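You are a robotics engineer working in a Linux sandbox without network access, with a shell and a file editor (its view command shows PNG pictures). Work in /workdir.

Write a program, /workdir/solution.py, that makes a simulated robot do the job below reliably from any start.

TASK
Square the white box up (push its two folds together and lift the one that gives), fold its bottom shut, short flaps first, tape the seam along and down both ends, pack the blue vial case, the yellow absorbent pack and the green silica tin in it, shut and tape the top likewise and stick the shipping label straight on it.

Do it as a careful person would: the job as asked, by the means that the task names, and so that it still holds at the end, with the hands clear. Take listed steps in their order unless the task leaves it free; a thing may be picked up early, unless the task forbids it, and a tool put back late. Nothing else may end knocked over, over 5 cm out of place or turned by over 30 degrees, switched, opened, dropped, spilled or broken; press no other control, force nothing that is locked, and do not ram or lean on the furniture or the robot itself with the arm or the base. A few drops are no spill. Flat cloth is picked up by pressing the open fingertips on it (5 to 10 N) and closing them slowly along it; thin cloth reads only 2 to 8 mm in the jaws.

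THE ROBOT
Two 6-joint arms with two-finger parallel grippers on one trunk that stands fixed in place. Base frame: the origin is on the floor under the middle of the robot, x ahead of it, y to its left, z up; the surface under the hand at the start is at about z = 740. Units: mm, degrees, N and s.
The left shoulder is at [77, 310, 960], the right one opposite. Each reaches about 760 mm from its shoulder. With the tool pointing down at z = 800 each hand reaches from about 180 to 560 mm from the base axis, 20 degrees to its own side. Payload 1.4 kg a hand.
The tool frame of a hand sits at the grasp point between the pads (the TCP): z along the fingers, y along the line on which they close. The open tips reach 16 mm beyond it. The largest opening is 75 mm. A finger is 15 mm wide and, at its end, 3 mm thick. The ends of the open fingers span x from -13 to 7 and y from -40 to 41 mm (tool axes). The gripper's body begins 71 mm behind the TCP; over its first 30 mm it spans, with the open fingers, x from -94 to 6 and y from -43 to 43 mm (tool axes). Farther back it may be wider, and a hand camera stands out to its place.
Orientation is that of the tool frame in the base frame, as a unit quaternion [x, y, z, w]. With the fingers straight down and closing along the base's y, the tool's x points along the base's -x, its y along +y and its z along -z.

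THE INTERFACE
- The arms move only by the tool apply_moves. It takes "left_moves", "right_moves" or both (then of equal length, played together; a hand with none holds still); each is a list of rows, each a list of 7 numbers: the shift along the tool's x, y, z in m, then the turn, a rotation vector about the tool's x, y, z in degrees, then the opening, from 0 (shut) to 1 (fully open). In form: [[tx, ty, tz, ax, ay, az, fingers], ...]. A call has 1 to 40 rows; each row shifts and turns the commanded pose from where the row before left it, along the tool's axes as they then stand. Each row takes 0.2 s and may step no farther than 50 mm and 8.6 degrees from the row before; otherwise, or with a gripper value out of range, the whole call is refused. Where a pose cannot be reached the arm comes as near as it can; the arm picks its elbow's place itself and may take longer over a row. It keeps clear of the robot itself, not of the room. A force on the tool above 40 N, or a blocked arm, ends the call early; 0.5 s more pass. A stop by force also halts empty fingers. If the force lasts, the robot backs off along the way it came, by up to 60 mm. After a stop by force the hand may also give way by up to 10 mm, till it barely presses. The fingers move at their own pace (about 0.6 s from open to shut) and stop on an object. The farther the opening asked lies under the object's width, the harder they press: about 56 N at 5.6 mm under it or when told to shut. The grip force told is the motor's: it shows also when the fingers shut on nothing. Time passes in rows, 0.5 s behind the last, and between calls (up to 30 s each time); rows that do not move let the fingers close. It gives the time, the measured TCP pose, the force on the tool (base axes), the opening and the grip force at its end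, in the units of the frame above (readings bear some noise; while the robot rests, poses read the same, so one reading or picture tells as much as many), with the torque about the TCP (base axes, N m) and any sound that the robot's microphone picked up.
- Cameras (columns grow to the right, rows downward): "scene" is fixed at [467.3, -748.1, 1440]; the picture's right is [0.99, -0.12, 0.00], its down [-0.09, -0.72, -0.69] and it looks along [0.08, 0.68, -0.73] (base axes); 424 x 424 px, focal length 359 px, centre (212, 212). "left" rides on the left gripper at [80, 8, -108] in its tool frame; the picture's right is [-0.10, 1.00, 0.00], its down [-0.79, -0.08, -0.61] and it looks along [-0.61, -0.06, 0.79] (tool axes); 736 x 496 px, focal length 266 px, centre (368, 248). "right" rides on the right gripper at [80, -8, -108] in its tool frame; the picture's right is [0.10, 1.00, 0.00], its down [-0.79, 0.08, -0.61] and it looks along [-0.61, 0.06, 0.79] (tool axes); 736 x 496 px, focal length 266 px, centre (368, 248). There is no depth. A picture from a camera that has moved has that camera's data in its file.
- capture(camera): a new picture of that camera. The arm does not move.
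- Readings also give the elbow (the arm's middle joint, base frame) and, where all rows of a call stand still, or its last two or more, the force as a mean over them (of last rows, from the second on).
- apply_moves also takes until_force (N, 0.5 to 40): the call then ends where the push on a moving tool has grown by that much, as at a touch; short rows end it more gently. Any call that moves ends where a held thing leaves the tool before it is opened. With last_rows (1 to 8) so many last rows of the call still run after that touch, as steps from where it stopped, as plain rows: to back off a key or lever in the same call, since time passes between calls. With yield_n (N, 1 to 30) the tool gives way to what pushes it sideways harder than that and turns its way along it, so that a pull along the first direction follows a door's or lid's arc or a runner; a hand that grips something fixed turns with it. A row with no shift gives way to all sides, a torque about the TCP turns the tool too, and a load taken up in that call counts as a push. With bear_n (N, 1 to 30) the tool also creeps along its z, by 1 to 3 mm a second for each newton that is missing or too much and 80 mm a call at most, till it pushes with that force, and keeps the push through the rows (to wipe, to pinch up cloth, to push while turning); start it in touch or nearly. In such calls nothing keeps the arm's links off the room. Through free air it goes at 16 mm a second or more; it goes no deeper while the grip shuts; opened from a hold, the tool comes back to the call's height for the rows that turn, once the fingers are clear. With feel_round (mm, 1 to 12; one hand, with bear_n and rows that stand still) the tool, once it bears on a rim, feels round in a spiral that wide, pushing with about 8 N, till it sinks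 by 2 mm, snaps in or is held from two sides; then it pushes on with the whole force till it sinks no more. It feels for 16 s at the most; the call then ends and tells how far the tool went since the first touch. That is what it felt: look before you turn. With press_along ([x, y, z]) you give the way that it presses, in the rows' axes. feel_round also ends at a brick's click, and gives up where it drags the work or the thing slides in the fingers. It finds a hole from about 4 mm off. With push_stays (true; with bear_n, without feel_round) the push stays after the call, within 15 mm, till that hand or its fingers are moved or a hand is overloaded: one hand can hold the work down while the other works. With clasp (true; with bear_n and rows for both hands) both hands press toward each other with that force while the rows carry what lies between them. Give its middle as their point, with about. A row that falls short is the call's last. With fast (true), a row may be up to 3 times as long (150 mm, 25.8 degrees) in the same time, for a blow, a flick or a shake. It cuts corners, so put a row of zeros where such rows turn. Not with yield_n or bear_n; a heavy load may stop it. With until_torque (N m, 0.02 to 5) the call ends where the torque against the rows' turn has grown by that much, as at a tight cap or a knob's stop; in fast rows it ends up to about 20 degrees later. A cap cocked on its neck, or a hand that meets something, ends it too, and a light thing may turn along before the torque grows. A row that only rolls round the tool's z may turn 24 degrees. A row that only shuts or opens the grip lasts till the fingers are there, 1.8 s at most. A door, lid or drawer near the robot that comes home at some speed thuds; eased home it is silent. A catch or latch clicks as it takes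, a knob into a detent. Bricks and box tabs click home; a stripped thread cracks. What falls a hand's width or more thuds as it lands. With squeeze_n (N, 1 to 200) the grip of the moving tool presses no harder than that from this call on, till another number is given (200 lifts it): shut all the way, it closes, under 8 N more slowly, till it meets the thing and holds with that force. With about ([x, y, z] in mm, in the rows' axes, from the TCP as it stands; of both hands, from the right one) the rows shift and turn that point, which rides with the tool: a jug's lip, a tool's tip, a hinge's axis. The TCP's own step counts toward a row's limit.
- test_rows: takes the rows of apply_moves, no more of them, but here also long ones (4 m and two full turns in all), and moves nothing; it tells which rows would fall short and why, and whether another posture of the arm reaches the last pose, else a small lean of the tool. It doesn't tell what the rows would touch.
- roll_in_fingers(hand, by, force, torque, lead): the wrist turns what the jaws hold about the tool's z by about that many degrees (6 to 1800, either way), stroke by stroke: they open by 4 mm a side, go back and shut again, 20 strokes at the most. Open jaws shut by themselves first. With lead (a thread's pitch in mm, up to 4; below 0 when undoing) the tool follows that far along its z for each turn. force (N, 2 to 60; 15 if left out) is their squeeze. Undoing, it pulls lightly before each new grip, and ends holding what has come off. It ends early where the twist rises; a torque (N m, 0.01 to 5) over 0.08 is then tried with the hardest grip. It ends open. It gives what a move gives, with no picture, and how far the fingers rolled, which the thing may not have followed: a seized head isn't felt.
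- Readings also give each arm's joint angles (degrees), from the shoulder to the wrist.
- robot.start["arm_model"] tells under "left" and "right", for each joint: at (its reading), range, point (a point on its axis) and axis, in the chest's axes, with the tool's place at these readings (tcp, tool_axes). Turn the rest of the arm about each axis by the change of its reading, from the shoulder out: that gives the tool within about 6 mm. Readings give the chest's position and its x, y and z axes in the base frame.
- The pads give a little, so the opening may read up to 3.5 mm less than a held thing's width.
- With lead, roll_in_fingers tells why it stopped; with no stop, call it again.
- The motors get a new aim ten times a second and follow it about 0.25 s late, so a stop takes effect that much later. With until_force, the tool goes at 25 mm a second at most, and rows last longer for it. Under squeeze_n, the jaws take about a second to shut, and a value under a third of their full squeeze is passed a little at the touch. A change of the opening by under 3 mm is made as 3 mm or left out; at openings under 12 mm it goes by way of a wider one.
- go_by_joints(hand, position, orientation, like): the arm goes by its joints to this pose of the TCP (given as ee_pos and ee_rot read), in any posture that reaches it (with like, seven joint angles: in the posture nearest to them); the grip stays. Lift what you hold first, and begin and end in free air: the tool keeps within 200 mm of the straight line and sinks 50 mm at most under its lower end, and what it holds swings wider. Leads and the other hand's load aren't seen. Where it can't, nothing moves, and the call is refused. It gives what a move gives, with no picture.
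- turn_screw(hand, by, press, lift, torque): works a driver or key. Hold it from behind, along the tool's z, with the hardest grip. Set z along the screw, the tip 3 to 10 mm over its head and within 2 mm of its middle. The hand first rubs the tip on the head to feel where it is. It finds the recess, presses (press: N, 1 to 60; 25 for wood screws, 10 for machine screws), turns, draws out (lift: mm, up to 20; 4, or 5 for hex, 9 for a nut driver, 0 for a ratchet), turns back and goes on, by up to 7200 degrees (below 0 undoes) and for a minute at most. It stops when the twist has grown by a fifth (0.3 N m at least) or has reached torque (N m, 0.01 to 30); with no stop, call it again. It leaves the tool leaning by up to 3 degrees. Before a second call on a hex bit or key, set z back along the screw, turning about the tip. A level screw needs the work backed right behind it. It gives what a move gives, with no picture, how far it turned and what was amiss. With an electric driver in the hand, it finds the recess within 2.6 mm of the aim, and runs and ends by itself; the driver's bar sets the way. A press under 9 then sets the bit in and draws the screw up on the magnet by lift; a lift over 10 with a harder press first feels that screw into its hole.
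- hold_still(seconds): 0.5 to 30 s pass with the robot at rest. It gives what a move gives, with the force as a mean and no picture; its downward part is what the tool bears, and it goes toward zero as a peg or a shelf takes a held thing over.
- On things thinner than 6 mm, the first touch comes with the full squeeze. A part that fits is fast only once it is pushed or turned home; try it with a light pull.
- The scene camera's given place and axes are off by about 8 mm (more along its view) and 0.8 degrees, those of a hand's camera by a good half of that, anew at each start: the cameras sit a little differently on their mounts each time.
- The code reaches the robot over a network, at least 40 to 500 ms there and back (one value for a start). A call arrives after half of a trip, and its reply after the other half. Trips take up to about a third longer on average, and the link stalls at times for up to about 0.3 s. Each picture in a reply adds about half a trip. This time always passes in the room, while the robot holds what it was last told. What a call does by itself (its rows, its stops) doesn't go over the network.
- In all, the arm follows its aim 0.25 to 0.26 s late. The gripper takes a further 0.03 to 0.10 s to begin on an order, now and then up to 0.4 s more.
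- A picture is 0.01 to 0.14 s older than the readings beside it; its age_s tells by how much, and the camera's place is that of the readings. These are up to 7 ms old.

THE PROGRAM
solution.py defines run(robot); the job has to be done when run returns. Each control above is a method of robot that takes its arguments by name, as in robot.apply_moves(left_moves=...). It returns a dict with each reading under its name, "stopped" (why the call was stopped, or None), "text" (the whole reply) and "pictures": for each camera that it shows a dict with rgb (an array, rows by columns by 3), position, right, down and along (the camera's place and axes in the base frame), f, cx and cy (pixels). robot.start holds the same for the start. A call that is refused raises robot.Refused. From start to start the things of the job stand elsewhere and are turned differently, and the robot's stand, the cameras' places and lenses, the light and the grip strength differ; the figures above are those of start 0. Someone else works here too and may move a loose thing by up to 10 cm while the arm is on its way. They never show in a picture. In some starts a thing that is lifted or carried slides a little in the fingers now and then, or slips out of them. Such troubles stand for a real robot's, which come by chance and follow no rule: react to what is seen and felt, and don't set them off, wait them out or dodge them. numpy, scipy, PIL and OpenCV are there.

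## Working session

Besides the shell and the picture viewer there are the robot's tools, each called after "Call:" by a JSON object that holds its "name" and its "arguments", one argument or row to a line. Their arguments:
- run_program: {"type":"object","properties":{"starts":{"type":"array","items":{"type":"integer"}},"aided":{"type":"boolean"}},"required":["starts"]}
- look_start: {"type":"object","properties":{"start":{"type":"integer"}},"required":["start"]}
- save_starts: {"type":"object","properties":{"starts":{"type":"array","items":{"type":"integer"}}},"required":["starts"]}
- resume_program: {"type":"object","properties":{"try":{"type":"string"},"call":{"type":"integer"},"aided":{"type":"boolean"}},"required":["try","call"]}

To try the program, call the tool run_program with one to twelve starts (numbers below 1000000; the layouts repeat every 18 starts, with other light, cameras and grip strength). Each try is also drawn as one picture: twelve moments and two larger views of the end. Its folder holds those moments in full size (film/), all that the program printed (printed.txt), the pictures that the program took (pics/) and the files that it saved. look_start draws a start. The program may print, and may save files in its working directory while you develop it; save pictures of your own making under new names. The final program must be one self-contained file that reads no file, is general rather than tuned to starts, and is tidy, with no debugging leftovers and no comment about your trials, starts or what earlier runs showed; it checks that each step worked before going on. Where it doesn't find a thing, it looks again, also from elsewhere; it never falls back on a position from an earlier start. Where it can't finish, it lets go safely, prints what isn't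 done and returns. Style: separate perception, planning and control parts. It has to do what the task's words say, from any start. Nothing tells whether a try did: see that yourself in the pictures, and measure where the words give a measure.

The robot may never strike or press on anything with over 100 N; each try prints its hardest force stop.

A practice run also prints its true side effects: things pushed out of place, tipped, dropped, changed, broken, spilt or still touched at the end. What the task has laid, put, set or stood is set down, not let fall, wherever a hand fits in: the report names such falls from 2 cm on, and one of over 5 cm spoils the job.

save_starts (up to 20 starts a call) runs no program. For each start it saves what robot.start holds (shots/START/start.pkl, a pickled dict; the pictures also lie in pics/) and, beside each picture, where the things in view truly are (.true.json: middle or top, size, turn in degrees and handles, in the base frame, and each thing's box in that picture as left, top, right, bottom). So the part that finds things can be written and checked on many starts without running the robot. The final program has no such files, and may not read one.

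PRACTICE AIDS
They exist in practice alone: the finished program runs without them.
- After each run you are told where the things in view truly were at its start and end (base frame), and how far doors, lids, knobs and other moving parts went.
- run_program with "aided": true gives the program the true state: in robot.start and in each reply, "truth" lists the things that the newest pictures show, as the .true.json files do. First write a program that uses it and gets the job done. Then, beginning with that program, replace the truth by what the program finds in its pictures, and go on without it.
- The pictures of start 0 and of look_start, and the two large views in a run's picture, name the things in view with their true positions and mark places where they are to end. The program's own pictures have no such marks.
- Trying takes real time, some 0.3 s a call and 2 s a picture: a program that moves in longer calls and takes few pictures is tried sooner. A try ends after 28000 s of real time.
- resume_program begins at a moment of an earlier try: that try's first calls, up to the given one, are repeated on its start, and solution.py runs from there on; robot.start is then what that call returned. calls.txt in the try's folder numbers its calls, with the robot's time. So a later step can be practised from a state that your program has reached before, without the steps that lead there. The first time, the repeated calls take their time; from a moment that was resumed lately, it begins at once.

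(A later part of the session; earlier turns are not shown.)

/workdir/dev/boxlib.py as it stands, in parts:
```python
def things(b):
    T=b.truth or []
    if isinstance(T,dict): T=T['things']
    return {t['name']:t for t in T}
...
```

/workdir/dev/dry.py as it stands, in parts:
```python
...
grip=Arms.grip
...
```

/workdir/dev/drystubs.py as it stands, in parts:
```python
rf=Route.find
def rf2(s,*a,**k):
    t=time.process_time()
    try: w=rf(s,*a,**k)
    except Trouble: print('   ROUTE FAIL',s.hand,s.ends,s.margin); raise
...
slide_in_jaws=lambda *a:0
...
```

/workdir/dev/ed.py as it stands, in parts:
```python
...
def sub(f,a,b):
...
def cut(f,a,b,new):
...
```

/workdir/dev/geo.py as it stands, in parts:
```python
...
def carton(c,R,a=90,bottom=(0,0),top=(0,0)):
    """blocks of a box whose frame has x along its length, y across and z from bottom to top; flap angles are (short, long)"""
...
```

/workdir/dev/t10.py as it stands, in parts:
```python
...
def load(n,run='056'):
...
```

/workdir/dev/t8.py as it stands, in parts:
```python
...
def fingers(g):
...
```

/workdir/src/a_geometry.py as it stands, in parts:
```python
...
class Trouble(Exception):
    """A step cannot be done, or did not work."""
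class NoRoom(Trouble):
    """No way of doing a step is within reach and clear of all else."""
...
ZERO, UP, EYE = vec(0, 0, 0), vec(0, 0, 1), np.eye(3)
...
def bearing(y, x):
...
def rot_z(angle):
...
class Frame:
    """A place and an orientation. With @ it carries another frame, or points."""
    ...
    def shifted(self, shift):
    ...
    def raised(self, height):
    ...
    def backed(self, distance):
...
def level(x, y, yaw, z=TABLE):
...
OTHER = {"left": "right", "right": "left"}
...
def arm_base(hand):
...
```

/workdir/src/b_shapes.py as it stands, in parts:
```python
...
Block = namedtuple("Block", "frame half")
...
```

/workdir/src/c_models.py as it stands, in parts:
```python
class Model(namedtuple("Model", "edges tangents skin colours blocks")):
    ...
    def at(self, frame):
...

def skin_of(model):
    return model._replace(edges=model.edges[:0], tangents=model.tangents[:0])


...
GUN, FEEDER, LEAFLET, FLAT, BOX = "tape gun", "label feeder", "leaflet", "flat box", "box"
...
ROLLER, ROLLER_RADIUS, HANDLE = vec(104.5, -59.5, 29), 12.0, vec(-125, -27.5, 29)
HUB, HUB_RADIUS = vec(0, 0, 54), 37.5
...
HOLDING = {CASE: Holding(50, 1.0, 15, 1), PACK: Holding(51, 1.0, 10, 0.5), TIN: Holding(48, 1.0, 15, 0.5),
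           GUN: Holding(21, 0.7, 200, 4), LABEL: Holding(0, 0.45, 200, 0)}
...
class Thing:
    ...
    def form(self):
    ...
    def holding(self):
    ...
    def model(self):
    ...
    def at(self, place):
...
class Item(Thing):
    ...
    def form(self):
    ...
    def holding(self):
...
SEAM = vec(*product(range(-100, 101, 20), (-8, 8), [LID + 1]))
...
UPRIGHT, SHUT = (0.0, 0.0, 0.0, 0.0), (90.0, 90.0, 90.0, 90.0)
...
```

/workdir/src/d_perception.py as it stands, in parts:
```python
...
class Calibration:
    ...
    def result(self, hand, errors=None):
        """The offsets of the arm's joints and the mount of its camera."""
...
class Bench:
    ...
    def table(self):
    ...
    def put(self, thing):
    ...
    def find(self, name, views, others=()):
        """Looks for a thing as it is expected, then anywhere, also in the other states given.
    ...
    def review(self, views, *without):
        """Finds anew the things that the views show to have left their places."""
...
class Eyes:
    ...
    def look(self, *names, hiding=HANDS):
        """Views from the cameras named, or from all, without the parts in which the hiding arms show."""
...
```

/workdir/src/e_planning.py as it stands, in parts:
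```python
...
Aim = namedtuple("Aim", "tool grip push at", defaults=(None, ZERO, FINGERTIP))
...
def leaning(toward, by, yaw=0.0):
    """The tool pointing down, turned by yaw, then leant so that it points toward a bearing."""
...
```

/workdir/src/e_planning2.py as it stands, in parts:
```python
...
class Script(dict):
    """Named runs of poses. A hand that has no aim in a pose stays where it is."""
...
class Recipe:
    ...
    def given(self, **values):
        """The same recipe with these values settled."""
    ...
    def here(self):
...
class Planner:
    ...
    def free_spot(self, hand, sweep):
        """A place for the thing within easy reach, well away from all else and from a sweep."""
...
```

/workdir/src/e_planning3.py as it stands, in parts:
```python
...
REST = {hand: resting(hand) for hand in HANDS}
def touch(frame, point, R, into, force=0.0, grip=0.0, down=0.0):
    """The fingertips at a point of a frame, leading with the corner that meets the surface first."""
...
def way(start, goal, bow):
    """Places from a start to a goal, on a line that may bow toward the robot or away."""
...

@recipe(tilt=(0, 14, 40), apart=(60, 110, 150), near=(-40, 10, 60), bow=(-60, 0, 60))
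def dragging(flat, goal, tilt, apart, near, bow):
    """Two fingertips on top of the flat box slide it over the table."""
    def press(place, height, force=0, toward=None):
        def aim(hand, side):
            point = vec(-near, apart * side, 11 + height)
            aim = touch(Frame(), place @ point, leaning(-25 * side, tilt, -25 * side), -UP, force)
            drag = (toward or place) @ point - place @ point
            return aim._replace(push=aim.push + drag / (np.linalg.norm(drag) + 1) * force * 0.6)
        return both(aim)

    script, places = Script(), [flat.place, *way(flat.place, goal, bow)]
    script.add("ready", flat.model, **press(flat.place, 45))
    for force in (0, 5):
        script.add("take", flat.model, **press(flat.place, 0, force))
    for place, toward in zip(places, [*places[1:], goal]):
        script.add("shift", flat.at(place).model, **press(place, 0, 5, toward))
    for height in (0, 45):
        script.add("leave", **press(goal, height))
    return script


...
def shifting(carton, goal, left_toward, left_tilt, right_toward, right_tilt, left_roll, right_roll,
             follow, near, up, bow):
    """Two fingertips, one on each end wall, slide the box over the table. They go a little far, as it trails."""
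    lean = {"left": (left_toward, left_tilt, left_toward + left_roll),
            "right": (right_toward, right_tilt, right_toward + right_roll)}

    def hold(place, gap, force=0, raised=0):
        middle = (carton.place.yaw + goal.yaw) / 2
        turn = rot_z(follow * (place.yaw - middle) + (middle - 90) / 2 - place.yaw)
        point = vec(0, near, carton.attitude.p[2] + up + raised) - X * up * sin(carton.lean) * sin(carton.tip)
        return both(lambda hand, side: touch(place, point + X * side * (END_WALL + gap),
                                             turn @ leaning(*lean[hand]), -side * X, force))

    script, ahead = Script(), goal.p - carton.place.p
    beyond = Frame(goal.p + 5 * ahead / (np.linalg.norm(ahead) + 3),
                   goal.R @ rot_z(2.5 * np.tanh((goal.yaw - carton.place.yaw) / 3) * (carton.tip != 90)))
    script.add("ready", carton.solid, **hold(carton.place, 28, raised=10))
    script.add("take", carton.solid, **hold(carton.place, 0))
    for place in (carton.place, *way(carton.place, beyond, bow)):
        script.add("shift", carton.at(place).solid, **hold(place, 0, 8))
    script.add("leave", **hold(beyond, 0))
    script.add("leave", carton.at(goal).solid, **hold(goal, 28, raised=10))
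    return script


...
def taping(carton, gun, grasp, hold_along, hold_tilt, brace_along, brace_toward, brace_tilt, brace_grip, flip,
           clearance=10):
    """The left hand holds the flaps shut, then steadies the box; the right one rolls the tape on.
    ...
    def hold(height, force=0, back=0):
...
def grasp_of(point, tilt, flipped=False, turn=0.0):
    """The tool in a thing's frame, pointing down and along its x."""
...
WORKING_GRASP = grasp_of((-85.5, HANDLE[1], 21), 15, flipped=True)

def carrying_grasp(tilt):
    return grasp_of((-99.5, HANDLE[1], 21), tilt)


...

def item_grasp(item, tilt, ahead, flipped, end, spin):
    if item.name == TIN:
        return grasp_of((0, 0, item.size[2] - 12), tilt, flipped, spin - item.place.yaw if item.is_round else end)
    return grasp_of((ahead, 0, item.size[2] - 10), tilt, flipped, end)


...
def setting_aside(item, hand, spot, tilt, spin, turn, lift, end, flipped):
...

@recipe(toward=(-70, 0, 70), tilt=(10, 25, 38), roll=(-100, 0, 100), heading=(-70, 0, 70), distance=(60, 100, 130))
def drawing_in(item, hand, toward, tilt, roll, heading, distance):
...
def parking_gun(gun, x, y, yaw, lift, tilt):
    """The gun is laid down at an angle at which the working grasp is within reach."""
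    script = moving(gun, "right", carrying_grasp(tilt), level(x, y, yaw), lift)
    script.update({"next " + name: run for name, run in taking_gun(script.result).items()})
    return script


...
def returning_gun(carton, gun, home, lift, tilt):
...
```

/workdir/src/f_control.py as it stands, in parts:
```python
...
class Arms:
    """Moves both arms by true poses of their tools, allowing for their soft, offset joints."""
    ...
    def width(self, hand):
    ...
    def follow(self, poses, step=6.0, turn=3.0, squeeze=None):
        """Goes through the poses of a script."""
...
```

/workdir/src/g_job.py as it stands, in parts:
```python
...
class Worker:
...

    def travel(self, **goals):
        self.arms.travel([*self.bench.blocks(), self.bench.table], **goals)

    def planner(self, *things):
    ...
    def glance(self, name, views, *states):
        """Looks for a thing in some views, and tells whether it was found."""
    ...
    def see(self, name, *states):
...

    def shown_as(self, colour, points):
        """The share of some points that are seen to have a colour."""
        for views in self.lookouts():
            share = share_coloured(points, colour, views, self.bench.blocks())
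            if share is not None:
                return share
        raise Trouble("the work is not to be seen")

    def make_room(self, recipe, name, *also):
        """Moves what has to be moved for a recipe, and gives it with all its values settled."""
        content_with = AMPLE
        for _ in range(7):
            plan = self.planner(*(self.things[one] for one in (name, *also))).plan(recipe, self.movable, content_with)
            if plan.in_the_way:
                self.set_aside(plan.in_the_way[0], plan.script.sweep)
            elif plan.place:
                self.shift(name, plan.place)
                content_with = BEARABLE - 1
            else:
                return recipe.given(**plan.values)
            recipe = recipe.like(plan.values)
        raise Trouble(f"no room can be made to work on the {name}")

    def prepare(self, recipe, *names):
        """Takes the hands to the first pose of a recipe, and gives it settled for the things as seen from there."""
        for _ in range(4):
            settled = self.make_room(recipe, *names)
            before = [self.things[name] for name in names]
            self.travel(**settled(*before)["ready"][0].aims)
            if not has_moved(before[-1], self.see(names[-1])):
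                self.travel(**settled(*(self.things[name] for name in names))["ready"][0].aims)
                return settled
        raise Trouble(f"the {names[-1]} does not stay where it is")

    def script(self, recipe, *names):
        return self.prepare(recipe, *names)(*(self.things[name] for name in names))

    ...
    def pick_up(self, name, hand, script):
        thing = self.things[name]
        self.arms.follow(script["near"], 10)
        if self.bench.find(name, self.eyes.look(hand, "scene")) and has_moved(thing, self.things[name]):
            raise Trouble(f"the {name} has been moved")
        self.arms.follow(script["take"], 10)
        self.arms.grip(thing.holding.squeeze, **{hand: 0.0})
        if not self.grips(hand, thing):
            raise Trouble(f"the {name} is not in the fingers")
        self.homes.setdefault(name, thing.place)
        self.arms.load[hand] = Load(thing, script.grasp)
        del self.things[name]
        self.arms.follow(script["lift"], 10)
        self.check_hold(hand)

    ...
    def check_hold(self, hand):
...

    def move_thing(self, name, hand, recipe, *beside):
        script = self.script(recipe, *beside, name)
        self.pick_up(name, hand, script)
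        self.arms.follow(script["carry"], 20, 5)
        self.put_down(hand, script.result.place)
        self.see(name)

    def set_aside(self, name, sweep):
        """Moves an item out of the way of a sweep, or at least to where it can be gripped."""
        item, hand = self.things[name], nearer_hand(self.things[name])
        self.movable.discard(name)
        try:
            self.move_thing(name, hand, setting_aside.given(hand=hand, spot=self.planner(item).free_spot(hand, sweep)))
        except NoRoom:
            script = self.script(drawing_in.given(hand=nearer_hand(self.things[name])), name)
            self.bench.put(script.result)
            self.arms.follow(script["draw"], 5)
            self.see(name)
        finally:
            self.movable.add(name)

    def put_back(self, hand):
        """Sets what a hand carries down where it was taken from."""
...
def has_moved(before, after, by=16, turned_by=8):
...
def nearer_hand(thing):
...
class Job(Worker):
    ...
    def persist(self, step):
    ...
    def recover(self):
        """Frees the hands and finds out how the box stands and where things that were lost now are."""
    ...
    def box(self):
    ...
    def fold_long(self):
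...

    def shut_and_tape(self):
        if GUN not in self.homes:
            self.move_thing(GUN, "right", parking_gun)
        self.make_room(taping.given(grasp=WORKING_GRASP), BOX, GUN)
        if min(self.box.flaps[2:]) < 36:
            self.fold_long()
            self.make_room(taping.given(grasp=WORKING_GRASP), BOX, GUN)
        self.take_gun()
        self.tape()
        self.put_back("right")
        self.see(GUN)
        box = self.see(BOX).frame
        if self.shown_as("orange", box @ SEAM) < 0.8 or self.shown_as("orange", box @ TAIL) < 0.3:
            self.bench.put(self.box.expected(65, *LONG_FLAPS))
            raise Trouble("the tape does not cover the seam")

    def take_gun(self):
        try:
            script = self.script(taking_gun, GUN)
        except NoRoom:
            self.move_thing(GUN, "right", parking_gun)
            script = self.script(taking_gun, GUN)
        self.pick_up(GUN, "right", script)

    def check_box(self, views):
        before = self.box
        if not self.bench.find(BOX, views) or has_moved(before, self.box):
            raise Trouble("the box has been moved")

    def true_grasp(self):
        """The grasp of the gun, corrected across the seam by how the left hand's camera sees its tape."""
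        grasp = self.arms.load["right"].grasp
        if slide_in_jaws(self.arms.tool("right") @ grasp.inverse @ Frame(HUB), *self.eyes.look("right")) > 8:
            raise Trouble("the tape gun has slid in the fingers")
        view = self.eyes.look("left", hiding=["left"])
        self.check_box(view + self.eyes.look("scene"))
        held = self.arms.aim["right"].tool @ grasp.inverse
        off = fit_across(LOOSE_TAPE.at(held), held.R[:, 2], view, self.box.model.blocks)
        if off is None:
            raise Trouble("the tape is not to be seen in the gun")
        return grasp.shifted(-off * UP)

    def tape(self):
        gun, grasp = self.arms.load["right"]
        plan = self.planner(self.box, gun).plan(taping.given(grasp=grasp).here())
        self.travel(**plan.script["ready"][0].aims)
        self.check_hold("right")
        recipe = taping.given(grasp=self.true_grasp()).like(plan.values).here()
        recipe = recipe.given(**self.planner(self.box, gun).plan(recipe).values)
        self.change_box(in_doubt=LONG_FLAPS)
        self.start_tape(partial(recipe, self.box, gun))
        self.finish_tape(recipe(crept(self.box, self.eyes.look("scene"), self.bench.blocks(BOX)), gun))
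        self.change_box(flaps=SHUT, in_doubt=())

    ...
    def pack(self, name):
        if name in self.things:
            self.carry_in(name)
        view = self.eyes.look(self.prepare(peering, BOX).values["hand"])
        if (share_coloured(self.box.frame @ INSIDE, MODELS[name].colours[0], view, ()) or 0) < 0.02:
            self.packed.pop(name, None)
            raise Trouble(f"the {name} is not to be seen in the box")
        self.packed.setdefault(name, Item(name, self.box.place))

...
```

```bash
cd /workdir && grep -n "gun\|A try\|slide\|heard" runs/104_start37/log.txt | cut -c1-170 | sed -n 1,45p; sed -n '/^197 /,/^275 /p' runs/104_start37/moves.txt | cut -c1-130 | grep -n "put_back\|pick_up\|tape 3\|let_go\|put_down"
```

```text
33: parking_gun  w0.0 0s  
34:  [135] pe gun (707,-336,-2) T (700,-334,-2) z769 0s
35:  [139] pe gun (709,-337,-3) T (700,-334,-2) z769 0s
36:  [149] pe gun (521,-416,62) T (517,-418,62) z769 0s
51: taking_gun  w0.0 0s  
52:  [191] pe gun (517,-422,62) T (517,-418,62) z769 0s
53:  [195] pe gun (519,-421,62) T (517,-418,62) z769 0s
55:  [200] slide_in_jaws 9.858464402668803
59:  [205] heard rip stopped None
60:  [206] heard rip stopped None
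61:  [207] heard rip stopped None
62:  [212] heard rip, rip stopped None
63:  [214] heard rip stopped None
64:  [215] heard rip, rip stopped None
65:  [217] heard snap stopped None
66:  [223] pe gun (520,-418,63) T (519,-413,63) z769 0s
68:A try failed, as the tape does not cover the seam.
76: taking_gun  w0.0 0s  
77:  [254] pe gun (521,-418,63) T (519,-413,63) z769 0s
78:  [258] pe gun (522,-416,63) T (519,-413,63) z769 0s
80:  [263] slide_in_jaws 13.661246504772802
81:A try failed, as the tape gun has slid in the fingers.
85: taking_gun  w0.0 0s  
86:  [279] pe gun (532,-407,64) T (531,-403,64) z769 0s
87:  [283] pe gun (533,-406,64) T (531,-403,64) z769 0s
89:  [288] slide_in_jaws 2.7724986358796433
93:  [293] heard rip, rip stopped None
94:  [295] heard rip, rip, rip stopped None
95:  [300] heard snap stopped None
96:  [312] pe gun (531,-410,64) T (531,-406,64) z769 0s
98:A try failed, as the tape does not cover the seam.
102: taking_gun  w0.0 0s  
103:  [332] pe gun (532,-410,65) T (531,-406,64) z769 0s
104:  [336] pe gun (533,-409,64) T (531,-406,64) z769 0s
106:  [341] slide_in_jaws 3.798774220757915
110:  [346] heard rip, rip stopped None
111:  [348] heard rip, rip, rip, rip stopped None
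112:  [351] heard rip stopped None
113:  [353] heard snap stopped None
114:  [355] heard rip, snap stopped None
115:  [365] pe gun (533,-410,65) T (533,-405,65) z769 0s
117:A try failed, as the tape does not cover the seam.
121: taking_gun  w1.3 0s  
122:  [385] pe gun (533,-411,65) T (533,-405,65) z769 0s
123:  [389] pe gun (535,-409,65) T (533,-405,65) z769 0s
1:197 pick_up 2r | r at [503 -507 747] off [0.2 -0. -0.6] 0d ask [0 0 0] push [0 0 1] F [4 -4 4] w 21.8
2:198 pick_up 6r | r at [503 -507 807] off [-0.9 1.1 -5.6] 0d ask [0 0 0] push [-1 -1 10] F [0 0 -6] w 21.8
3:199 tape 30r | r at [658 -294 1079] off [1.1 -0.3 -4.8] 1d ask [0 0 0] push [-2 -2 5] F [8 -2 -3] w 21.8 | l at [436 -103 1018] of
5:204 tape 31r | l at [447 -115 919] off [-1.9 3.7 -9.3] 2d ask [0 0 -26] push [-2 2 -19] F [0 0 25] w 74.3
14:216 put_back 13r | l at [319 222 984] off [3. -0.9 0. ] 1d ask [0 0 0] push [-3 2 4] F [2 0 1] w 75.0
15:217 put_back 40r | r at [503 -507 807] off [-1.8 -1.8 -2.6] 1d ask [0 0 0] push [1 2 6] F [4 -2 -6] w 21.8
16:218 put_down 12r | r at [503 -507 747] off [-1.5 -1.7 0.3] 1d ask [0 0 0] push [2 3 4] F [0 0 -2] w 21.8
17:219 put_down 2r | r at [503 -507 747] off [1.6 -1. -0.3] 0d ask [0 0 0] push [0 0 0] F [4 -4 4] w 52.7
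18:220 put_down 7r | r at [494 -525 819] off [0.7 1.2 -5.7] 0d ask [0 0 0] push [-2 -3 6] F [-2 3 -1] w 52.7
23:236 let_go 30r | l at [319 222 984] off [-1.3 -0.6 0.2] 1d ask [0 0 0] push [1 0 -2] F [-1 1 2] w 75.0 | r at [319 -222 984] off [
31:256 pick_up 4r | r at [502 -513 790] off [-1.1 -0.2 2.5] 0d ask [0 0 0] push [1 1 -3] F [-2 -1 1] w 52.1
32:259 pick_up 5r | r at [508 -503 747] off [0. -0.4 3.1] 0d ask [0 0 0] push [1 1 -3] F [-2 2 2] w 52.1
33:260 pick_up 2r | r at [508 -503 747] off [-0.4 -0.2 1.5] 0d ask [0 0 0] push [1 0 -2] F [-3 0 0] w 21.8
34:261 pick_up 6r | r at [508 -503 807] off [-0.7 0.1 -1.9] 0d ask [0 0 0] push [0 1 6] F [1 0 -6] w 21.8
35:262 tape 32r | r at [661 -274 1079] off [-0.5 -1.2 1.5] 1d ask [0 0 0] push [1 2 3] F [5 -1 -2] w 21.8 | l at [413 -117 1018] off 
38:268 put_back 38r | l at [319 222 984] off [0.1 1. -0. ] 1d ask [0 0 0] push [1 0 -1] F [1 0 1] w 75.0 | r at [508 -503 807] off [-
39:269 put_down 12r | r at [508 -503 747] off [6.4 7.1 11.3] 4d ask [0 0 0] push [0 0 -3] F [-1 0 1] w 21.8
40:270 put_down 2r | r at [508 -503 747] off [1.3 0.7 3.6] 1d ask [0 0 0] push [1 0 -3] F [-1 0 0] w 52.7
41:271 put_down 7r | r at [499 -520 819] off [0.4 1.2 -3.1] 1d ask [0 0 0] push [-1 -2 3] F [-2 2 -1] w 52.7
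42:272 let_go 30r | l at [319 222 984] off [-0.2 1.2 -0.2] 1d ask [0 0 0] push [1 0 -1] F [0 -1 0] w 75.0 | r at [319 -222 984] off [
45:281 pick_up 4r | r at [516 -503 790] off [-0.4 -1. 1.3] 0d ask [0 0 0] push [1 1 -2] F [0 -1 0] w 52.7
46:284 pick_up 5r | r at [521 -492 747] off [0.3 -0.7 1.2] 0d ask [0 0 0] push [1 1 -1] F [-1 0 3] w 52.7
47:285 pick_up 2r | r at [521 -492 747] off [-0.3 0.4 0.3] 0d ask [0 0 0] push [0 0 0] F [0 0 2] w 21.8
48:286 pick_up 6r | r at [521 -492 807] off [-0.2 -0.3 -2. ] 0d ask [0 0 0] push [0 1 6] F [0 -1 -7] w 21.8
49:287 tape 31r | r at [658 -272 1079] off [0.7 0.5 -1.5] 0d ask [0 0 0] push [-1 -1 5] F [-4 1 -6] w 21.8 | l at [420 -119 1018] off
51:292 tape 31r | l at [434 -131 919] off [-13.4 13.8 -11.1] 5d ask [0 0 -26] push [2 -1 -25] F [-5 5 31] w 75.0
60:304 put_back 14r | l at [319 222 984] off [0. 0.5 -1.2] 1d ask [0 0 0] push [-1 1 3] F [-1 0 -2] w 75.0
61:306 put_back 44r | r at [521 -492 807] off [-0.7 -4.2 2.2] 1d ask [0 0 0] push [3 4 1] F [-1 1 -3] w 21.8
62:307 put_down 12r | r at [521 -492 747] off [-0.8 -4.4 2.3] 1d ask [0 0 0] push [3 4 1] F [-4 3 -3] w 21.8
63:308 put_down 2r | r at [521 -492 747] off [0.5 -3.6 1.3] 1d ask [0 0 0] push [2 2 -3] F [3 -3 0] w 52.7
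64:309 put_down 7r | r at [513 -510 819] off [1.1 -1.8 -1.5] 0d ask [0 0 0] push [1 0 1] F [0 0 -2] w 52.7
69:325 let_go 32r | l at [319 222 984] off [-2.7 -0.6 0.9] 1d ask [0 0 0] push [3 -1 -5] F [0 0 1] w 75.0 | r at [319 -222 984] off [
72:334 pick_up 3r | r at [517 -506 790] off [-1.4 -0.5 2.9] 0d ask [0 0 0] push [1 2 -3] F [0 0 1] w 52.7
73:337 pick_up 5r | r at [522 -495 747] off [-1.1 -1. 1.8] 0d ask [0 0 0] push [0 1 -2] F [0 -1 1] w 52.7
74:338 pick_up 2r | r at [522 -495 747] off [-1. -0.4 0.4] 0d ask [0 0 0] push [0 0 -1] F [-5 3 2] w 21.8
75:339 pick_up 6r | r at [522 -495 807] off [-0.2 1.2 -2.2] 0d ask [0 0 0] push [-1 1 7] F [0 -1 -6] w 21.8
76:340 tape 31r | r at [662 -273 1079] off [1. -1. -0.7] 0d ask [0 0 0] push [0 0 4] F [10 -3 -2] w 21.8 | l at [414 -116 1018] off [
78:345 tape 31r | l at [429 -125 919] off [-13.5 12.4 -11.1] 5d ask [0 0 -26] push [2 -1 -25] F [-6 6 30] w 75.0
87:357 put_back 13r | l at [319 222 984] off [3.2 0.2 1.6] 1d ask [0 0 0] push [0 0 0] F [1 0 2] w 75.0
88:359 put_back 44r | r at [522 -495 807] off [-2.9 -3.3 0.7] 1d ask [0 0 0] push [2 4 2] F [4 -3 -4] w 21.8
89:360 put_down 12r | r at [522 -495 747] off [-0. -3.8 3.4] 1d ask [0 0 0] push [2 4 0] F [-1 1 -2] w 21.8
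90:361 put_down 2r | r at [522 -495 747] off [0.2 -3.6 1.1] 0d ask [0 0 0] push [2 1 -3] F [-6 4 2] w 52.7
91:362 put_down 7r | r at [514 -513 819] off [-0.5 -1. -2.8] 1d ask [0 0 0] push [0 -1 2] F [1 0 -1] w 52.7
96:378 let_go 32r | l at [319 222 984] off [-2.1 -0.3 0.5] 0d ask [0 0 0] push [2 -1 -3] F [-1 1 1] w 75.0 | r at [319 -222 984] off 
99:387 pick_up 3r | r at [519 -507 790] off [-0.9 -0.7 1.1] 0d ask [0 0 0] push [1 1 -1] F [0 0 1] w 52.7
100:390 pick_up 5r | r at [524 -496 747] off [-1.2 -1.7 1. ] 1d ask [0 0 0] push [1 1 -2] F [0 -1 2] w 52.7
101:391 pick_up 2r | r at [524 -496 747] off [-1.3 -0.6 0.3] 0d ask [0 0 0] push [0 0 -1] F [-1 -1 1] w 21.8
102:392 pick_up 6r | r at [524 -496 807] off [-1.3 0.5 -2. ] 0d ask [0 0 0] push [-1 1 7] F [5 -4 -4] w 21.8
103:395 tape 33r | r at [664 -274 1079] off [5.2 -3.2 30.6] 5d ask [0 0 0] push [0 0 0] F [-3 1 -1] w 0.0 | l at [414 -119 1018] off [
```

```bash
cd /workdir && tail -12 runs/104_start37/log.txt | cut -c1-200; ls runs/104_start37/film | tr '\n' ' '; for r in 101_start25 114_start23 114_start37 114_start41 114_start42 114_start40 101_start31; do echo $r; grep -B1 -A3 "has slid\|left the tool" runs/$r/log.txt | grep -v heard | cut -c1-120 | head -8; done
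```

```text
A try failed, as the tape does not cover the seam.
== r371 call 371 t=901
  [381] box (486,-172,144) tip0 lean2 [90,90,88,89] T (483,-170,142) z866 tip180 wall88 bb90 rb90 lb90 fb90 bt8 2s
 taping  w2.8 2s  
 taking_gun  w1.3 0s  
  [385] pe gun (533,-411,65) T (533,-405,65) z769 0s
  [389] pe gun (535,-409,65) T (533,-405,65) z769 0s
 taping  w2.8 2s  
  [393] heard thud stopped stopped in row 33 (right hand): the held thing left the tool; the commanded pose is now the measured one
A try failed, as a move was stopped: stopped in row 33 (right hand): the held thing left the tool; the commanded pose is now the measured one.
ERR Trouble('5 tries in a row failed') ['persist:2505']
== err call 395 t=954
00_0s.png 01_94s.png 02_178s.png 03_328s.png 04_448s.png 05_543s.png 06_650s.png 07_761s.png 08_792s.png 09_901s.png 10_904s.png 11_954s.png 101_start25
  [199] slide_in_jaws 12.579033829964448
A try failed, as the tape gun has slid in the fingers.
== r199 call 199 t=468
  [211] pe gun (535,-406,61) T  0s
  [211] box (485,-187,135) tip0 lean2 [90,90,44,46] T (480,-198,132) z866 tip180 wall89 bb47 rb87 fb47 lb87 0s
114_start23
  [511] slide_in_jaws 15.27766105082721
A try failed, as the tape gun has slid in the fingers.
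== r511 call 511 t=1061
  [523] box (490,-175,136) tip0 lean0 [90,90,48,46] T (491,-186,136) z792 tip0 wall89 bt47 lt87 ft46 rt88 1s
 taping  w3.6 1s  xtures/0@finish24=4
114_start37
  [253] slide_in_jaws 10.960318630268073
A try failed, as the tape gun has slid in the fingers.
== r253 call 253 t=549
  [265] box (501,-160,137) tip0 lean2 [90,90,44,46] T (497,-160,136) z866 tip180 wall87 bb46 rb89 lb89 fb47 1s
 taping  w1.3 1s  
--
  [545] slide_in_jaws 8.90495009741185
A try failed, as the tape gun has slid in the fingers.
114_start41
  [559] slide_in_jaws 12.340073870843302
A try failed, as the tape gun has slid in the fingers.
== r559 call 559 t=1126
  [571] box (514,-168,135) tip0 lean0 [90,90,48,45] T (516,-180,134) z792 tip0 wall90 bt47 lt87 ft46 rt90 1s
 taping  w3.6 1s  xtures/0@finish24=4
114_start42
  [218] slide_in_jaws 14.518027203023147
A try failed, as the tape gun has slid in the fingers.
== r218 call 218 t=496
  [230] box (499,-177,141) tip0 lean0 [90,90,47,46] T (500,-175,140) z866 tip180 wall89 bb47 lb87 rb87 fb47 1s
 taping  w2.4 2s  
114_start40
  [315] l case (369,320,-109) T (374,315,70) z759 0s
A try failed, as a move was stopped: stopped in row 14 (left hand): the held thing left the tool; the commanded pose is 
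== r320 call 320 t=774
  [330] box (412,-21,88) tip0 lean0 [0,0,0,0] T (412,-26,87) z792 tip0 wall88 lb90 bb90 rb90 1s
  [333] l case (532,139,-62) SIDE T (534,134,-65) z765 1s
101_start31
  [341] t pack (369,360,-92) T (381,355,88) z755 0s
A try failed, as a move was stopped: stopped in row 10 (left hand): the held thing left the tool; the commanded pose is 
== r346 call 346 t=771
  [356] box (406,121,122) tip0 lean0 [0,0,0,0] T (410,112,121) z792 tip0 wall88 bb90 rb90 lb90 1s
  [359] t pack NOT FOUND, guess  T (460,325,114) z755 0s
```

View /workdir/runs/104_start37/film/11_954s.png

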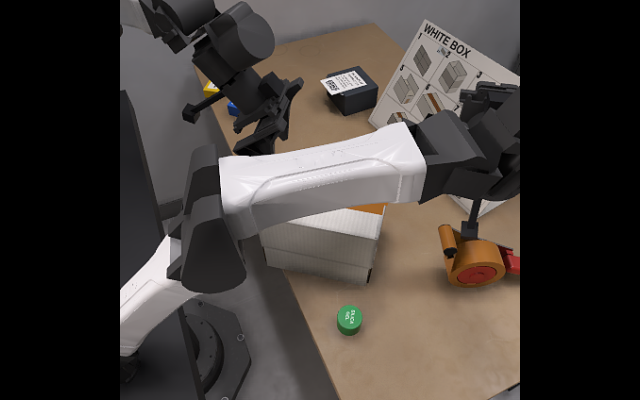

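```bash
cd /workdir && cp -r src src_114 && cat > dev/t.py <<'EOF'
from ed import *
sub('c_models.py','''def skin_of(model):''','''def padded(model, by):
    return model._replace(blocks=[Block(b.frame, b.half + by) for b in model.blocks])


def skin_of(model):''')
sub('e_planning3.py','''@recipe(tilt=(0, 14, 40), apart''','''def past(start, goal, by, turned_by):
    """A place a little beyond a goal, for a thing that trails the fingers."""
    ahead = goal.p - start.p
    return Frame(goal.p + by * ahead / (np.linalg.norm(ahead) + 3),
                 goal.R @ rot_z(turned_by * np.tanh((goal.yaw - start.yaw) / 3)))


@recipe(tilt=(0, 14, 40), apart''')
sub('e_planning3.py','''    script, places = Script(), [flat.place, *way(flat.place, goal, bow)]
''','''    script, beyond = Script(), past(flat.place, goal, 8, 2.5)
    places = [flat.place, *way(flat.place, beyond, bow)]
''')
sub('e_planning3.py','''[*places[1:], goal]):''','''[*places[1:], beyond]):''')
sub('e_planning3.py','''        script.add("leave", **press(goal, height))''','''        script.add("leave", **press(beyond, height))''')
sub('e_planning3.py',''' slide the box over the table. They go a little far, as it trails."""''',''' slide the box over the table."""''')
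cut('e_planning3.py','''    script, ahead = Script(), goal.p - carton.place.p''','''    script.add("ready", carton.solid, **hold(carton.place, 28''','''    script, beyond = Script(), past(carton.place, goal, 5, 2.5 * (carton.tip != 90))
''')
cut('e_planning3.py','''def carrying_grasp(tilt):''','''def item_grasp(''','''def carrying_grasp(tilt, flipped=False):
    return grasp_of((-99.5, HANDLE[1], 21), tilt, flipped)


def add_taking(script, thing, hand, grasp, lift, beside=None):
    tool, opening, beside = thing.place @ grasp, thing.holding.opening, beside and padded(beside, 6)
    script.add("ready", beside, False, **{hand: Aim(tool.backed(75), opening), OTHER[hand]: REST[OTHER[hand]]})
    script.add("near", beside, False, **{hand: Aim(tool.backed(45), opening)})
    script.add("take", beside, False, **{hand: Aim(tool, opening)})
    script.add("take", thing.model, **{hand: Aim(tool, opening)})
    script.add("lift", beside, False, **{hand: Aim(tool.raised(lift), 0.0)})
    script.grasp = grasp


def moving(thing, hand, grasp, goal, lift, beside=None):
    script = Script()
    add_taking(script, thing, hand, grasp, lift, beside)
    for place in way(thing.place.raised(lift), goal.raised(lift), 0):
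        script.add("carry", beside, False, thing.at(place).model, **{hand: Aim(place @ grasp, 0.0)})
    for back in (0, 75):
        script.add("leave", beside, False, **{hand: Aim((goal @ grasp).backed(back), thing.holding.opening)})
    script.result = thing.at(goal)
    return script


''')
cut('e_planning3.py','''@recipe(toward=(-70, 0, 70), tilt=(10, 25, 38)''','''    script.update({"next "''','''@recipe(toward=(-70, 0, 70), tilt=(10, 25, 52), roll=(-100, 0, 100), heading=(-70, 0, 70), distance=(60, 100, 130))
def drawing_in(thing, hand, toward, tilt, roll, heading, distance):
    """A fingertip on top of a thing that cannot be gripped where it lies slides it toward the arm."""
    x, y, _ = thing.place.p - arm_base(hand)
    script, outward = Script(), bearing(y, x)
    R, drag = leaning(outward + toward, tilt, outward + toward + roll), rot_z(outward + heading) @ -X
    top, force = thing.form.edges[:, 2].max(), 4.5 + 2 * thing.holding.weight

    def add(name, share, height, press=0, pull=0, **other):
        script.result = thing.at(thing.place.shifted(drag * distance * share))
        aim = touch(Frame(), script.result.place.p - 8 * drag + UP * (top + height), R, -UP, press * force)
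        script.add(name, script.result.model, **{hand: aim._replace(push=aim.push + drag * pull * force)}, **other)

    add("ready", 0, 45, **{OTHER[hand]: REST[OTHER[hand]]})
    for share, height, press, pull in ((0, 0, 0, 0), (0, 0, 1, 0), (0.3, 0, 1, 0.5), (0.65, 0, 1, 0.5), (1, 0, 1, 0.5),
                                       (1, 0, 0, 0), (1, 45, 0, 0)):
        add("draw", share, height, press, pull)
    return script


@recipe(x=(400, 520, 640), y=(-560, -420, -250), yaw=(30, 62, 100), lift=(15, 25, 60), tilt=(-30, 20, 55),
        flipped=[False, True])
def parking_gun(gun, x, y, yaw, lift, tilt, flipped):
    """The gun is laid down at an angle at which the working grasp is within reach."""
    script = moving(gun, "right", carrying_grasp(tilt, flipped), level(x, y, yaw), lift)
''')
cut('g_job.py','''            before = [self.things[name] for name in names]''','''    def script(self''','''            self.travel(**settled(*self.named(names))["ready"][0].aims)
            if not self.moved_in(partial(self.see, names[-1])):
                self.travel(**settled(*self.named(names))["ready"][0].aims)
                return settled
        raise Trouble("things do not stay where they are")

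''')
sub('g_job.py','''(*(self.things[name] for name in names))

    def shift''','''(*self.named(names))

    def shift''')
sub('g_job.py','''self.planner(*(self.things[one] for one in (name, *also))).plan''','''self.planner(*self.named((name, *also))).plan''')
sub('g_job.py','''    def travel(self, **goals):''','''    def named(self, names):
        return [self.things[name] for name in names]

    def travel(self, **goals):''')
sub('g_job.py','''    def shown_as(self''','''    def moved_in(self, look):
        """The names of the things that a look shows to have left their places."""
        before = dict(self.things)
        look()
        return [name for name, thing in self.things.items() if has_moved(before[name], thing)]

    def check_unmoved(self, look):
        for name in self.moved_in(look):
            raise Trouble(f"the {name} has been moved")

    def shown_as(self''')
cut('g_job.py','''        if self.bench.find(name, self.eyes.look(hand, "scene")) and''','''        self.arms.follow(script["take"], 10)
        self.arms.grip(thing''','''        self.check_unmoved(lambda: self.glance(name, self.eyes.look(hand, "scene")))
''')
sub('g_job.py','''        self.arms.follow(script["carry"], 20, 5)
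''','''        self.arms.follow(script["carry"], 20, 5)
        self.check_unmoved(lambda: self.bench.review(self.eyes.look(hand, "scene")))
''')
sub('g_job.py','''            script = self.script(drawing_in.given(hand=nearer_hand(self.things[name])), name)
            self.bench.put(script.result)
            self.arms.follow(script["draw"], 5)
            self.see(name)
        finally:
            self.movable.add(name)
''','''            self.draw_in(name, nearer_hand(self.things[name]))
        finally:
            self.movable.add(name)

    def draw_in(self, name, hand):
        script = self.script(drawing_in.given(hand=hand), name)
        self.homes.setdefault(name, self.things[name].place)
        self.bench.put(script.result)
        self.arms.follow(script["draw"], 5)
        self.see(name)
''')
sub('g_job.py','''            self.move_thing(GUN, "right", parking_gun)
        self.make_room(taping''','''            self.park_gun()
        self.make_room(taping''')
cut('g_job.py','''    def take_gun(self):''','''    def check_box''','''    def move_gun(self, recipe, *beside):
        """Where the gun cannot be gripped for a move, it is first slid nearer."""
        for _ in range(4):
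            try:
                return self.move_thing(GUN, "right", recipe, *beside)
            except NoRoom:
                self.draw_in(GUN, "right")
        raise NoRoom("there is no room to move the tape gun")

    def take_gun(self):
        try:
            script = self.script(taking_gun, GUN)
        except NoRoom:
            self.move_gun(parking_gun)
            script = self.script(taking_gun, GUN)
        self.pick_up(GUN, "right", script)
        self.check_gun()

    def check_gun(self):
        hub = self.arms.tool("right") @ self.arms.load["right"].grasp.inverse @ Frame(HUB)
        if self.arms.width("right") > HOLDING[GUN].width + 2 or slide_in_jaws(hub, *self.eyes.look("right")) > 8:
            raise Trouble("the tape gun has slid in the fingers")

''')
sub('g_job.py','''            self.park_gun()''','''            self.move_gun(parking_gun)''')
sub('g_job.py','''        if slide_in_jaws(self.arms.tool("right") @ grasp.inverse @ Frame(HUB), *self.eyes.look("right")) > 8:
            raise Trouble("the tape gun has slid in the fingers")
''','')
sub('g_job.py','''        self.check_hold("right")
        recipe = taping''','''        self.check_gun()
        recipe = taping''')
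sub('g_job.py','''view, ()) or 0) < 0.02:''','''view, ()) or 0) < 0.005:''')
EOF
PYTHONPATH=dev python dev/t.py && echo 'crept=lambda c,*a:c' >> dev/drystubs.py && sed -n '/def return_gun/,/def prepare_packing/p' src/g_job.py && cat dev/ed.py dev/dry.py
```

```text
    def return_gun(self):
        home = self.things[GUN].at(self.homes[GUN])
        if has_moved(home, self.things[GUN]):
            self.move_thing(GUN, "right", returning_gun.given(home=home.place), BOX)
        if has_moved(home, self.things[GUN], 30, 15):
            raise Trouble("the tape gun is not back in its place")

    def prepare_packing(self, name):
def path(f): return '/workdir/src/'+f.replace('src/','').replace('.py','')+'.py'
def sub(f,a,b):
    f=path(f); s=open(f).read(); assert s.count(a)==1,(f,a,s.count(a)); open(f,'w').write(s.replace(a,b))
def cut(f,a,b,new):
    f=path(f); s=open(f).read(); assert s.count(a)==1,(f,a,s.count(a)); i=s.index(a); j=s.index(b,i) if b else len(s); open(f,'w').write(s[:i]+new+s[j:])
"""whole job on a perfect follower, from the true layouts: dry.py N... [-f FIRST]"""
exec(open('/workdir/dev/lib.py').read())
sys.path.insert(0,'/workdir/dev'); import fake,os
os.chdir('/tmp')
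def load_bench(b,n):
    if n[0]=='r':
        o=loads(open(glob.glob(f'/workdir/runs/{n[1:]}*/cp_1.pkl')[0],'rb').read())[1].bench; b.near,b.right,b.left=o.near,o.right,o.left; b.things.update(o.things); print(b.near,b.right,b.left,[show(t) for t in b.things.values()]); return
    b.near,b.right,b.left,T=pickle.load(open(f'/workdir/dev/bench{n}.pkl','rb'))
    for k,v in T.items(): b.put(thing_at(k,level(*v)))
WHY_SHIFT=True; instrument(); start=pickle.load(open('/workdir/shots/4/start.pkl','rb'))
Worker.glance=lambda s,name,*a,**k: name in s.things
Eyes.look=lambda s,*a,**k: []
snap=lambda *a:0
pick=Worker.pick_up
def pick2(s,name,hand,*a,**k):
    R_.robot.floor[hand]=HOLDING[name].width; pick(s,name,hand,*a,**k)
Worker.pick_up=pick2
grip=Arms.grip
def grip2(s,squeeze=None,**g):
    for h,v in g.items():
        if v>0.05: R_.robot.floor[h]=0
    grip(s,squeeze,**g)
Arms.grip=grip2
if os.path.exists('/workdir/dev/drystubs.py'): exec(open('/workdir/dev/drystubs.py').read())
for n in sys.argv[1:]:
    R_=Proxy(fake.make(globals(),start)); JOB=job=Job(R_); load_bench(job.bench,n); print('START',n,flush=True); t0=time.time()
    job.arms.travel(TRUNK,**postured(SURVEY[-1],HANDS))
    try:
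        for k,(what,step) in list(enumerate(job.steps()))[1:]:
            print('==',k,what,R_.n,round(R_.clock),flush=True); loads(dumps((R_.n,JOB))); step()
        print('DONE',n,R_.n,round(R_.clock),round(time.time()-t0))
    except Exception: print('BROKE',n,traceback.format_exc()[-300:])
```

```bash
cd /workdir && export OMP_NUM_THREADS=1 && cat > dev/t.py <<'EOF'
from ed import *
cut('g_job.py','''    def shut_and_tape(self):''','''        box = self.see(BOX).frame
        if self.shown_as("orange", box @ SEAM)''','''    def shut_and_tape(self):
        if GUN not in self.homes:
            self.park_gun()
        if self.box.flaps != SHUT:
            self.make_room(taping.given(grasp=WORKING_GRASP), BOX, GUN)
            if min(self.box.flaps[2:]) < 36:
                self.fold_long()
                self.make_room(taping.given(grasp=WORKING_GRASP), BOX, GUN)
            self.pick_up(GUN, "right", self.script_for_gun(taking_gun))
            self.check_gun()
            self.tape()
            self.put_back("right")
            self.see(GUN)
''')
cut('g_job.py','''    def move_gun(self''','''    def check_gun(self''','''    def park_gun(self):
        """Where the gun cannot be gripped, it is first slid nearer."""
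        for _ in range(4):
            try:
                return self.move_thing(GUN, "right", self.script(parking_gun, GUN))
            except NoRoom:
                self.draw_in(GUN, "right")
        raise NoRoom("there is no room to grip the tape gun")

    def script_for_gun(self, recipe, *beside):
        try:
            return self.script(recipe, *beside, GUN)
        except NoRoom:
            self.park_gun()
            return self.script(recipe, *beside, GUN)

''')
sub('g_job.py','''self.move_thing(GUN, "right", returning_gun.given(home=home.place), BOX)''','''self.move_thing(GUN, "right", self.script_for_gun(returning_gun.given(home=home.place), BOX))''')
sub('g_job.py','''    def move_thing(self, name, hand, recipe, *beside):
        script = self.script(recipe, *beside, name)
''','''    def move_thing(self, name, hand, script):
''')
sub('g_job.py','''            self.move_thing(name, hand, setting_aside.given(hand=hand, spot=self.planner(item).free_spot(hand, sweep)))
''','''            spot = self.planner(item).free_spot(hand, sweep)
            self.move_thing(name, hand, self.script(setting_aside.given(hand=hand, spot=spot), name))
''')
cut('g_job.py','''        for name in self.moved_in(look):''','''    def shown_as''','''        moved = self.moved_in(look)
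        if moved:
            raise Trouble(f"the {moved[0]} has been moved")

''')
EOF
PYTHONPATH=dev python dev/t.py && sed -n '/^def fit_carton/,/^def crept/p' src/d_perception.py && (python dev/dry.py 4 > /tmp/d4.txt 2>&1 & python dev/dry.py 13 > /tmp/d13.txt 2>&1; wait; tail -4 /tmp/d4.txt /tmp/d13.txt)
```

```text
def fit_carton(guess, reach, turn, views, blocks):
    """The box near a guess, with the lean of its walls and the angles of the flaps that are in doubt."""
    loose = not guess.bottom_shut and guess.flaps != SHUT
    cartons = [replace(guess, lean=guess.lean + lean) for lean in (-24, -12, 0, 12, 24)
               if not lean or loose and guess.tip == 90]
    if guess.in_doubt and reach:
        cartons.append(guess.folded(0, *guess.in_doubt))
    found = max((c.at(locate(c.form, c.place, reach, turn, views, blocks)) for c in cartons),
                key=lambda c: agreement(c.model, views, blocks))
    for flap in guess.in_doubt:
        found = max((found.folded(angle, flap) for angle in range(-11, 96, 4)),
                    key=lambda c: agreement(edges_of(c.model), views, blocks, 2)
                    - 0.05 * abs(c.flaps[flap] - guess.flaps[flap]))

    def build(values):
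        return replace(found, place=nudged(found.place, values), lean=found.lean + values[3] * loose,
                       flaps=tuple(found.flaps + values[4:] * np.isin(range(4), guess.in_doubt)), in_doubt=())

    return build(refine(lambda values: build(values).model, (6, 6, 4, 4, 4, 4, 4, 4), views, blocks))


def crept(carton, views, blocks):tail: option used in invalid context -- 4
```

```bash
cd /workdir && for f in /tmp/d4.txt /tmp/d13.txt; do tail -n 30 $f | cut -c1-150; echo; done
```

```text
   here (442,150,125) marg1@above5=20 body1@leave9=13
 packing ->(420,0,90) w1.2 1s  
 shifting  w0.0 1s  
 packing  w1.2 0s  
 peering  w0.0 0s  
== 9 fold the top's short flaps in 206 567
 folding_short  w0.2 0s  
 bending  w1.2 0s  
 bending  w1.2 0s  
 folding_short  w0.2 0s  
== 10 shut and tape the top 223 622
   here (420,0,90) marg1@finish21=114 marg2@leave28=57 arms@finish18=47 held@finish17=22 xtures/0@finish24=29
 taping ->(496,-178,138) w3.6 4s  xtures/0@finish24=4
 shifting  w0.1 1s  
 taping  w3.6 0s  xtures/0@finish24=4
 bending  w0.3 1s  
 bending  w2.9 1s  
 folding_long  w0.8 0s  
 taping  w3.6 1s  xtures/0@finish24=4
 taking_gun  w0.0 0s  
 taping  w3.6 1s  xtures/0@finish24=4
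 taping  w3.6 0s  xtures/0@finish24=4
== 11 put the tape gun back 268 788
 returning_gun  w0.0 0s  
== 12 stick the label on 278 808
 peeling  w0.0 0s  
 labelling  w0.0 0s  
 peeling  w0.0 0s  
 labelling  w0.0 0s  
DONE 4 297 906 95

 packing  w1.2 0s  
 peering  w0.1 0s  
== 9 fold the top's short flaps in 207 578
 folding_short  w0.2 0s  
 bending  w1.2 0s  
 bending  w1.2 0s  
 folding_short  w0.2 0s  
== 10 shut and tape the top 224 631
   here (420,-0,90) marg1@finish21=114 marg2@leave28=57 arms@finish18=47 held@finish18=22 xtures/0@finish24=29
 taping ->(496,-178,138) w3.6 4s  xtures/0@finish24=4
 shifting  w0.2 1s  
 taping  w3.6 0s  xtures/0@finish24=4
 bending  w0.3 1s  
 bending  w2.9 1s  
 folding_long  w0.8 0s  
 taping  w3.6 1s  xtures/0@finish24=4
 taking_gun  w0.0 0s  
 taping  w3.6 1s  xtures/0@finish24=4
 taping  w3.6 0s  xtures/0@finish24=4
== 11 put the tape gun back 270 797
   here (496,-178,138) body1@leave9=19 fing1@leave9=50
 returning_gun ->(480,-40,120) w0.0 0s  
 shifting  w0.0 0s  
 returning_gun  w0.0 0s  
== 12 stick the label on 285 832
 peeling  w0.0 0s  
 labelling  w0.0 0s  
 peeling  w0.0 0s  
 labelling  w0.0 0s  
DONE 13 303 926 75
```

```bash
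cd /workdir && cat > dev/x1.py <<'EOF'
job=JOB
job.park_gun(); job.make_room(taping.given(grasp=WORKING_GRASP), BOX, GUN)
def take():
    job.pick_up(GUN,'right',job.script_for_gun(taking_gun)); job.check_gun()
play0=Arms._play
for frac in (1.0,0.45,0.7,0.58,0.85,0.3):
    job.persist(take)
    gun, grasp = job.arms.load["right"]
    plan = job.planner(job.box, gun).plan(taping.given(grasp=grasp).here())
    def cutplay(s,tracks,options):
        if 'right' in tracks:
            k=int(len(tracks['right'])*frac); tracks={h:t[:k] for h,t in tracks.items()}
        return play0(s,tracks,options)
    Arms._play=cutplay
    job.travel(**plan.script["ready"][0].aims)
    Arms._play=play0
    print('DROP',frac,job.arms.tool('right').p)
    job.arms.grip(right=1.0); job.arms.load['right']=None
    job.recover()
job.persist(take); job.put_back('right')
EOF
python dev/mk.py 99 99 -s 114_start39/4 -x dev/x1.py
```

```text
114_start39 ['== 4 call 149']
```

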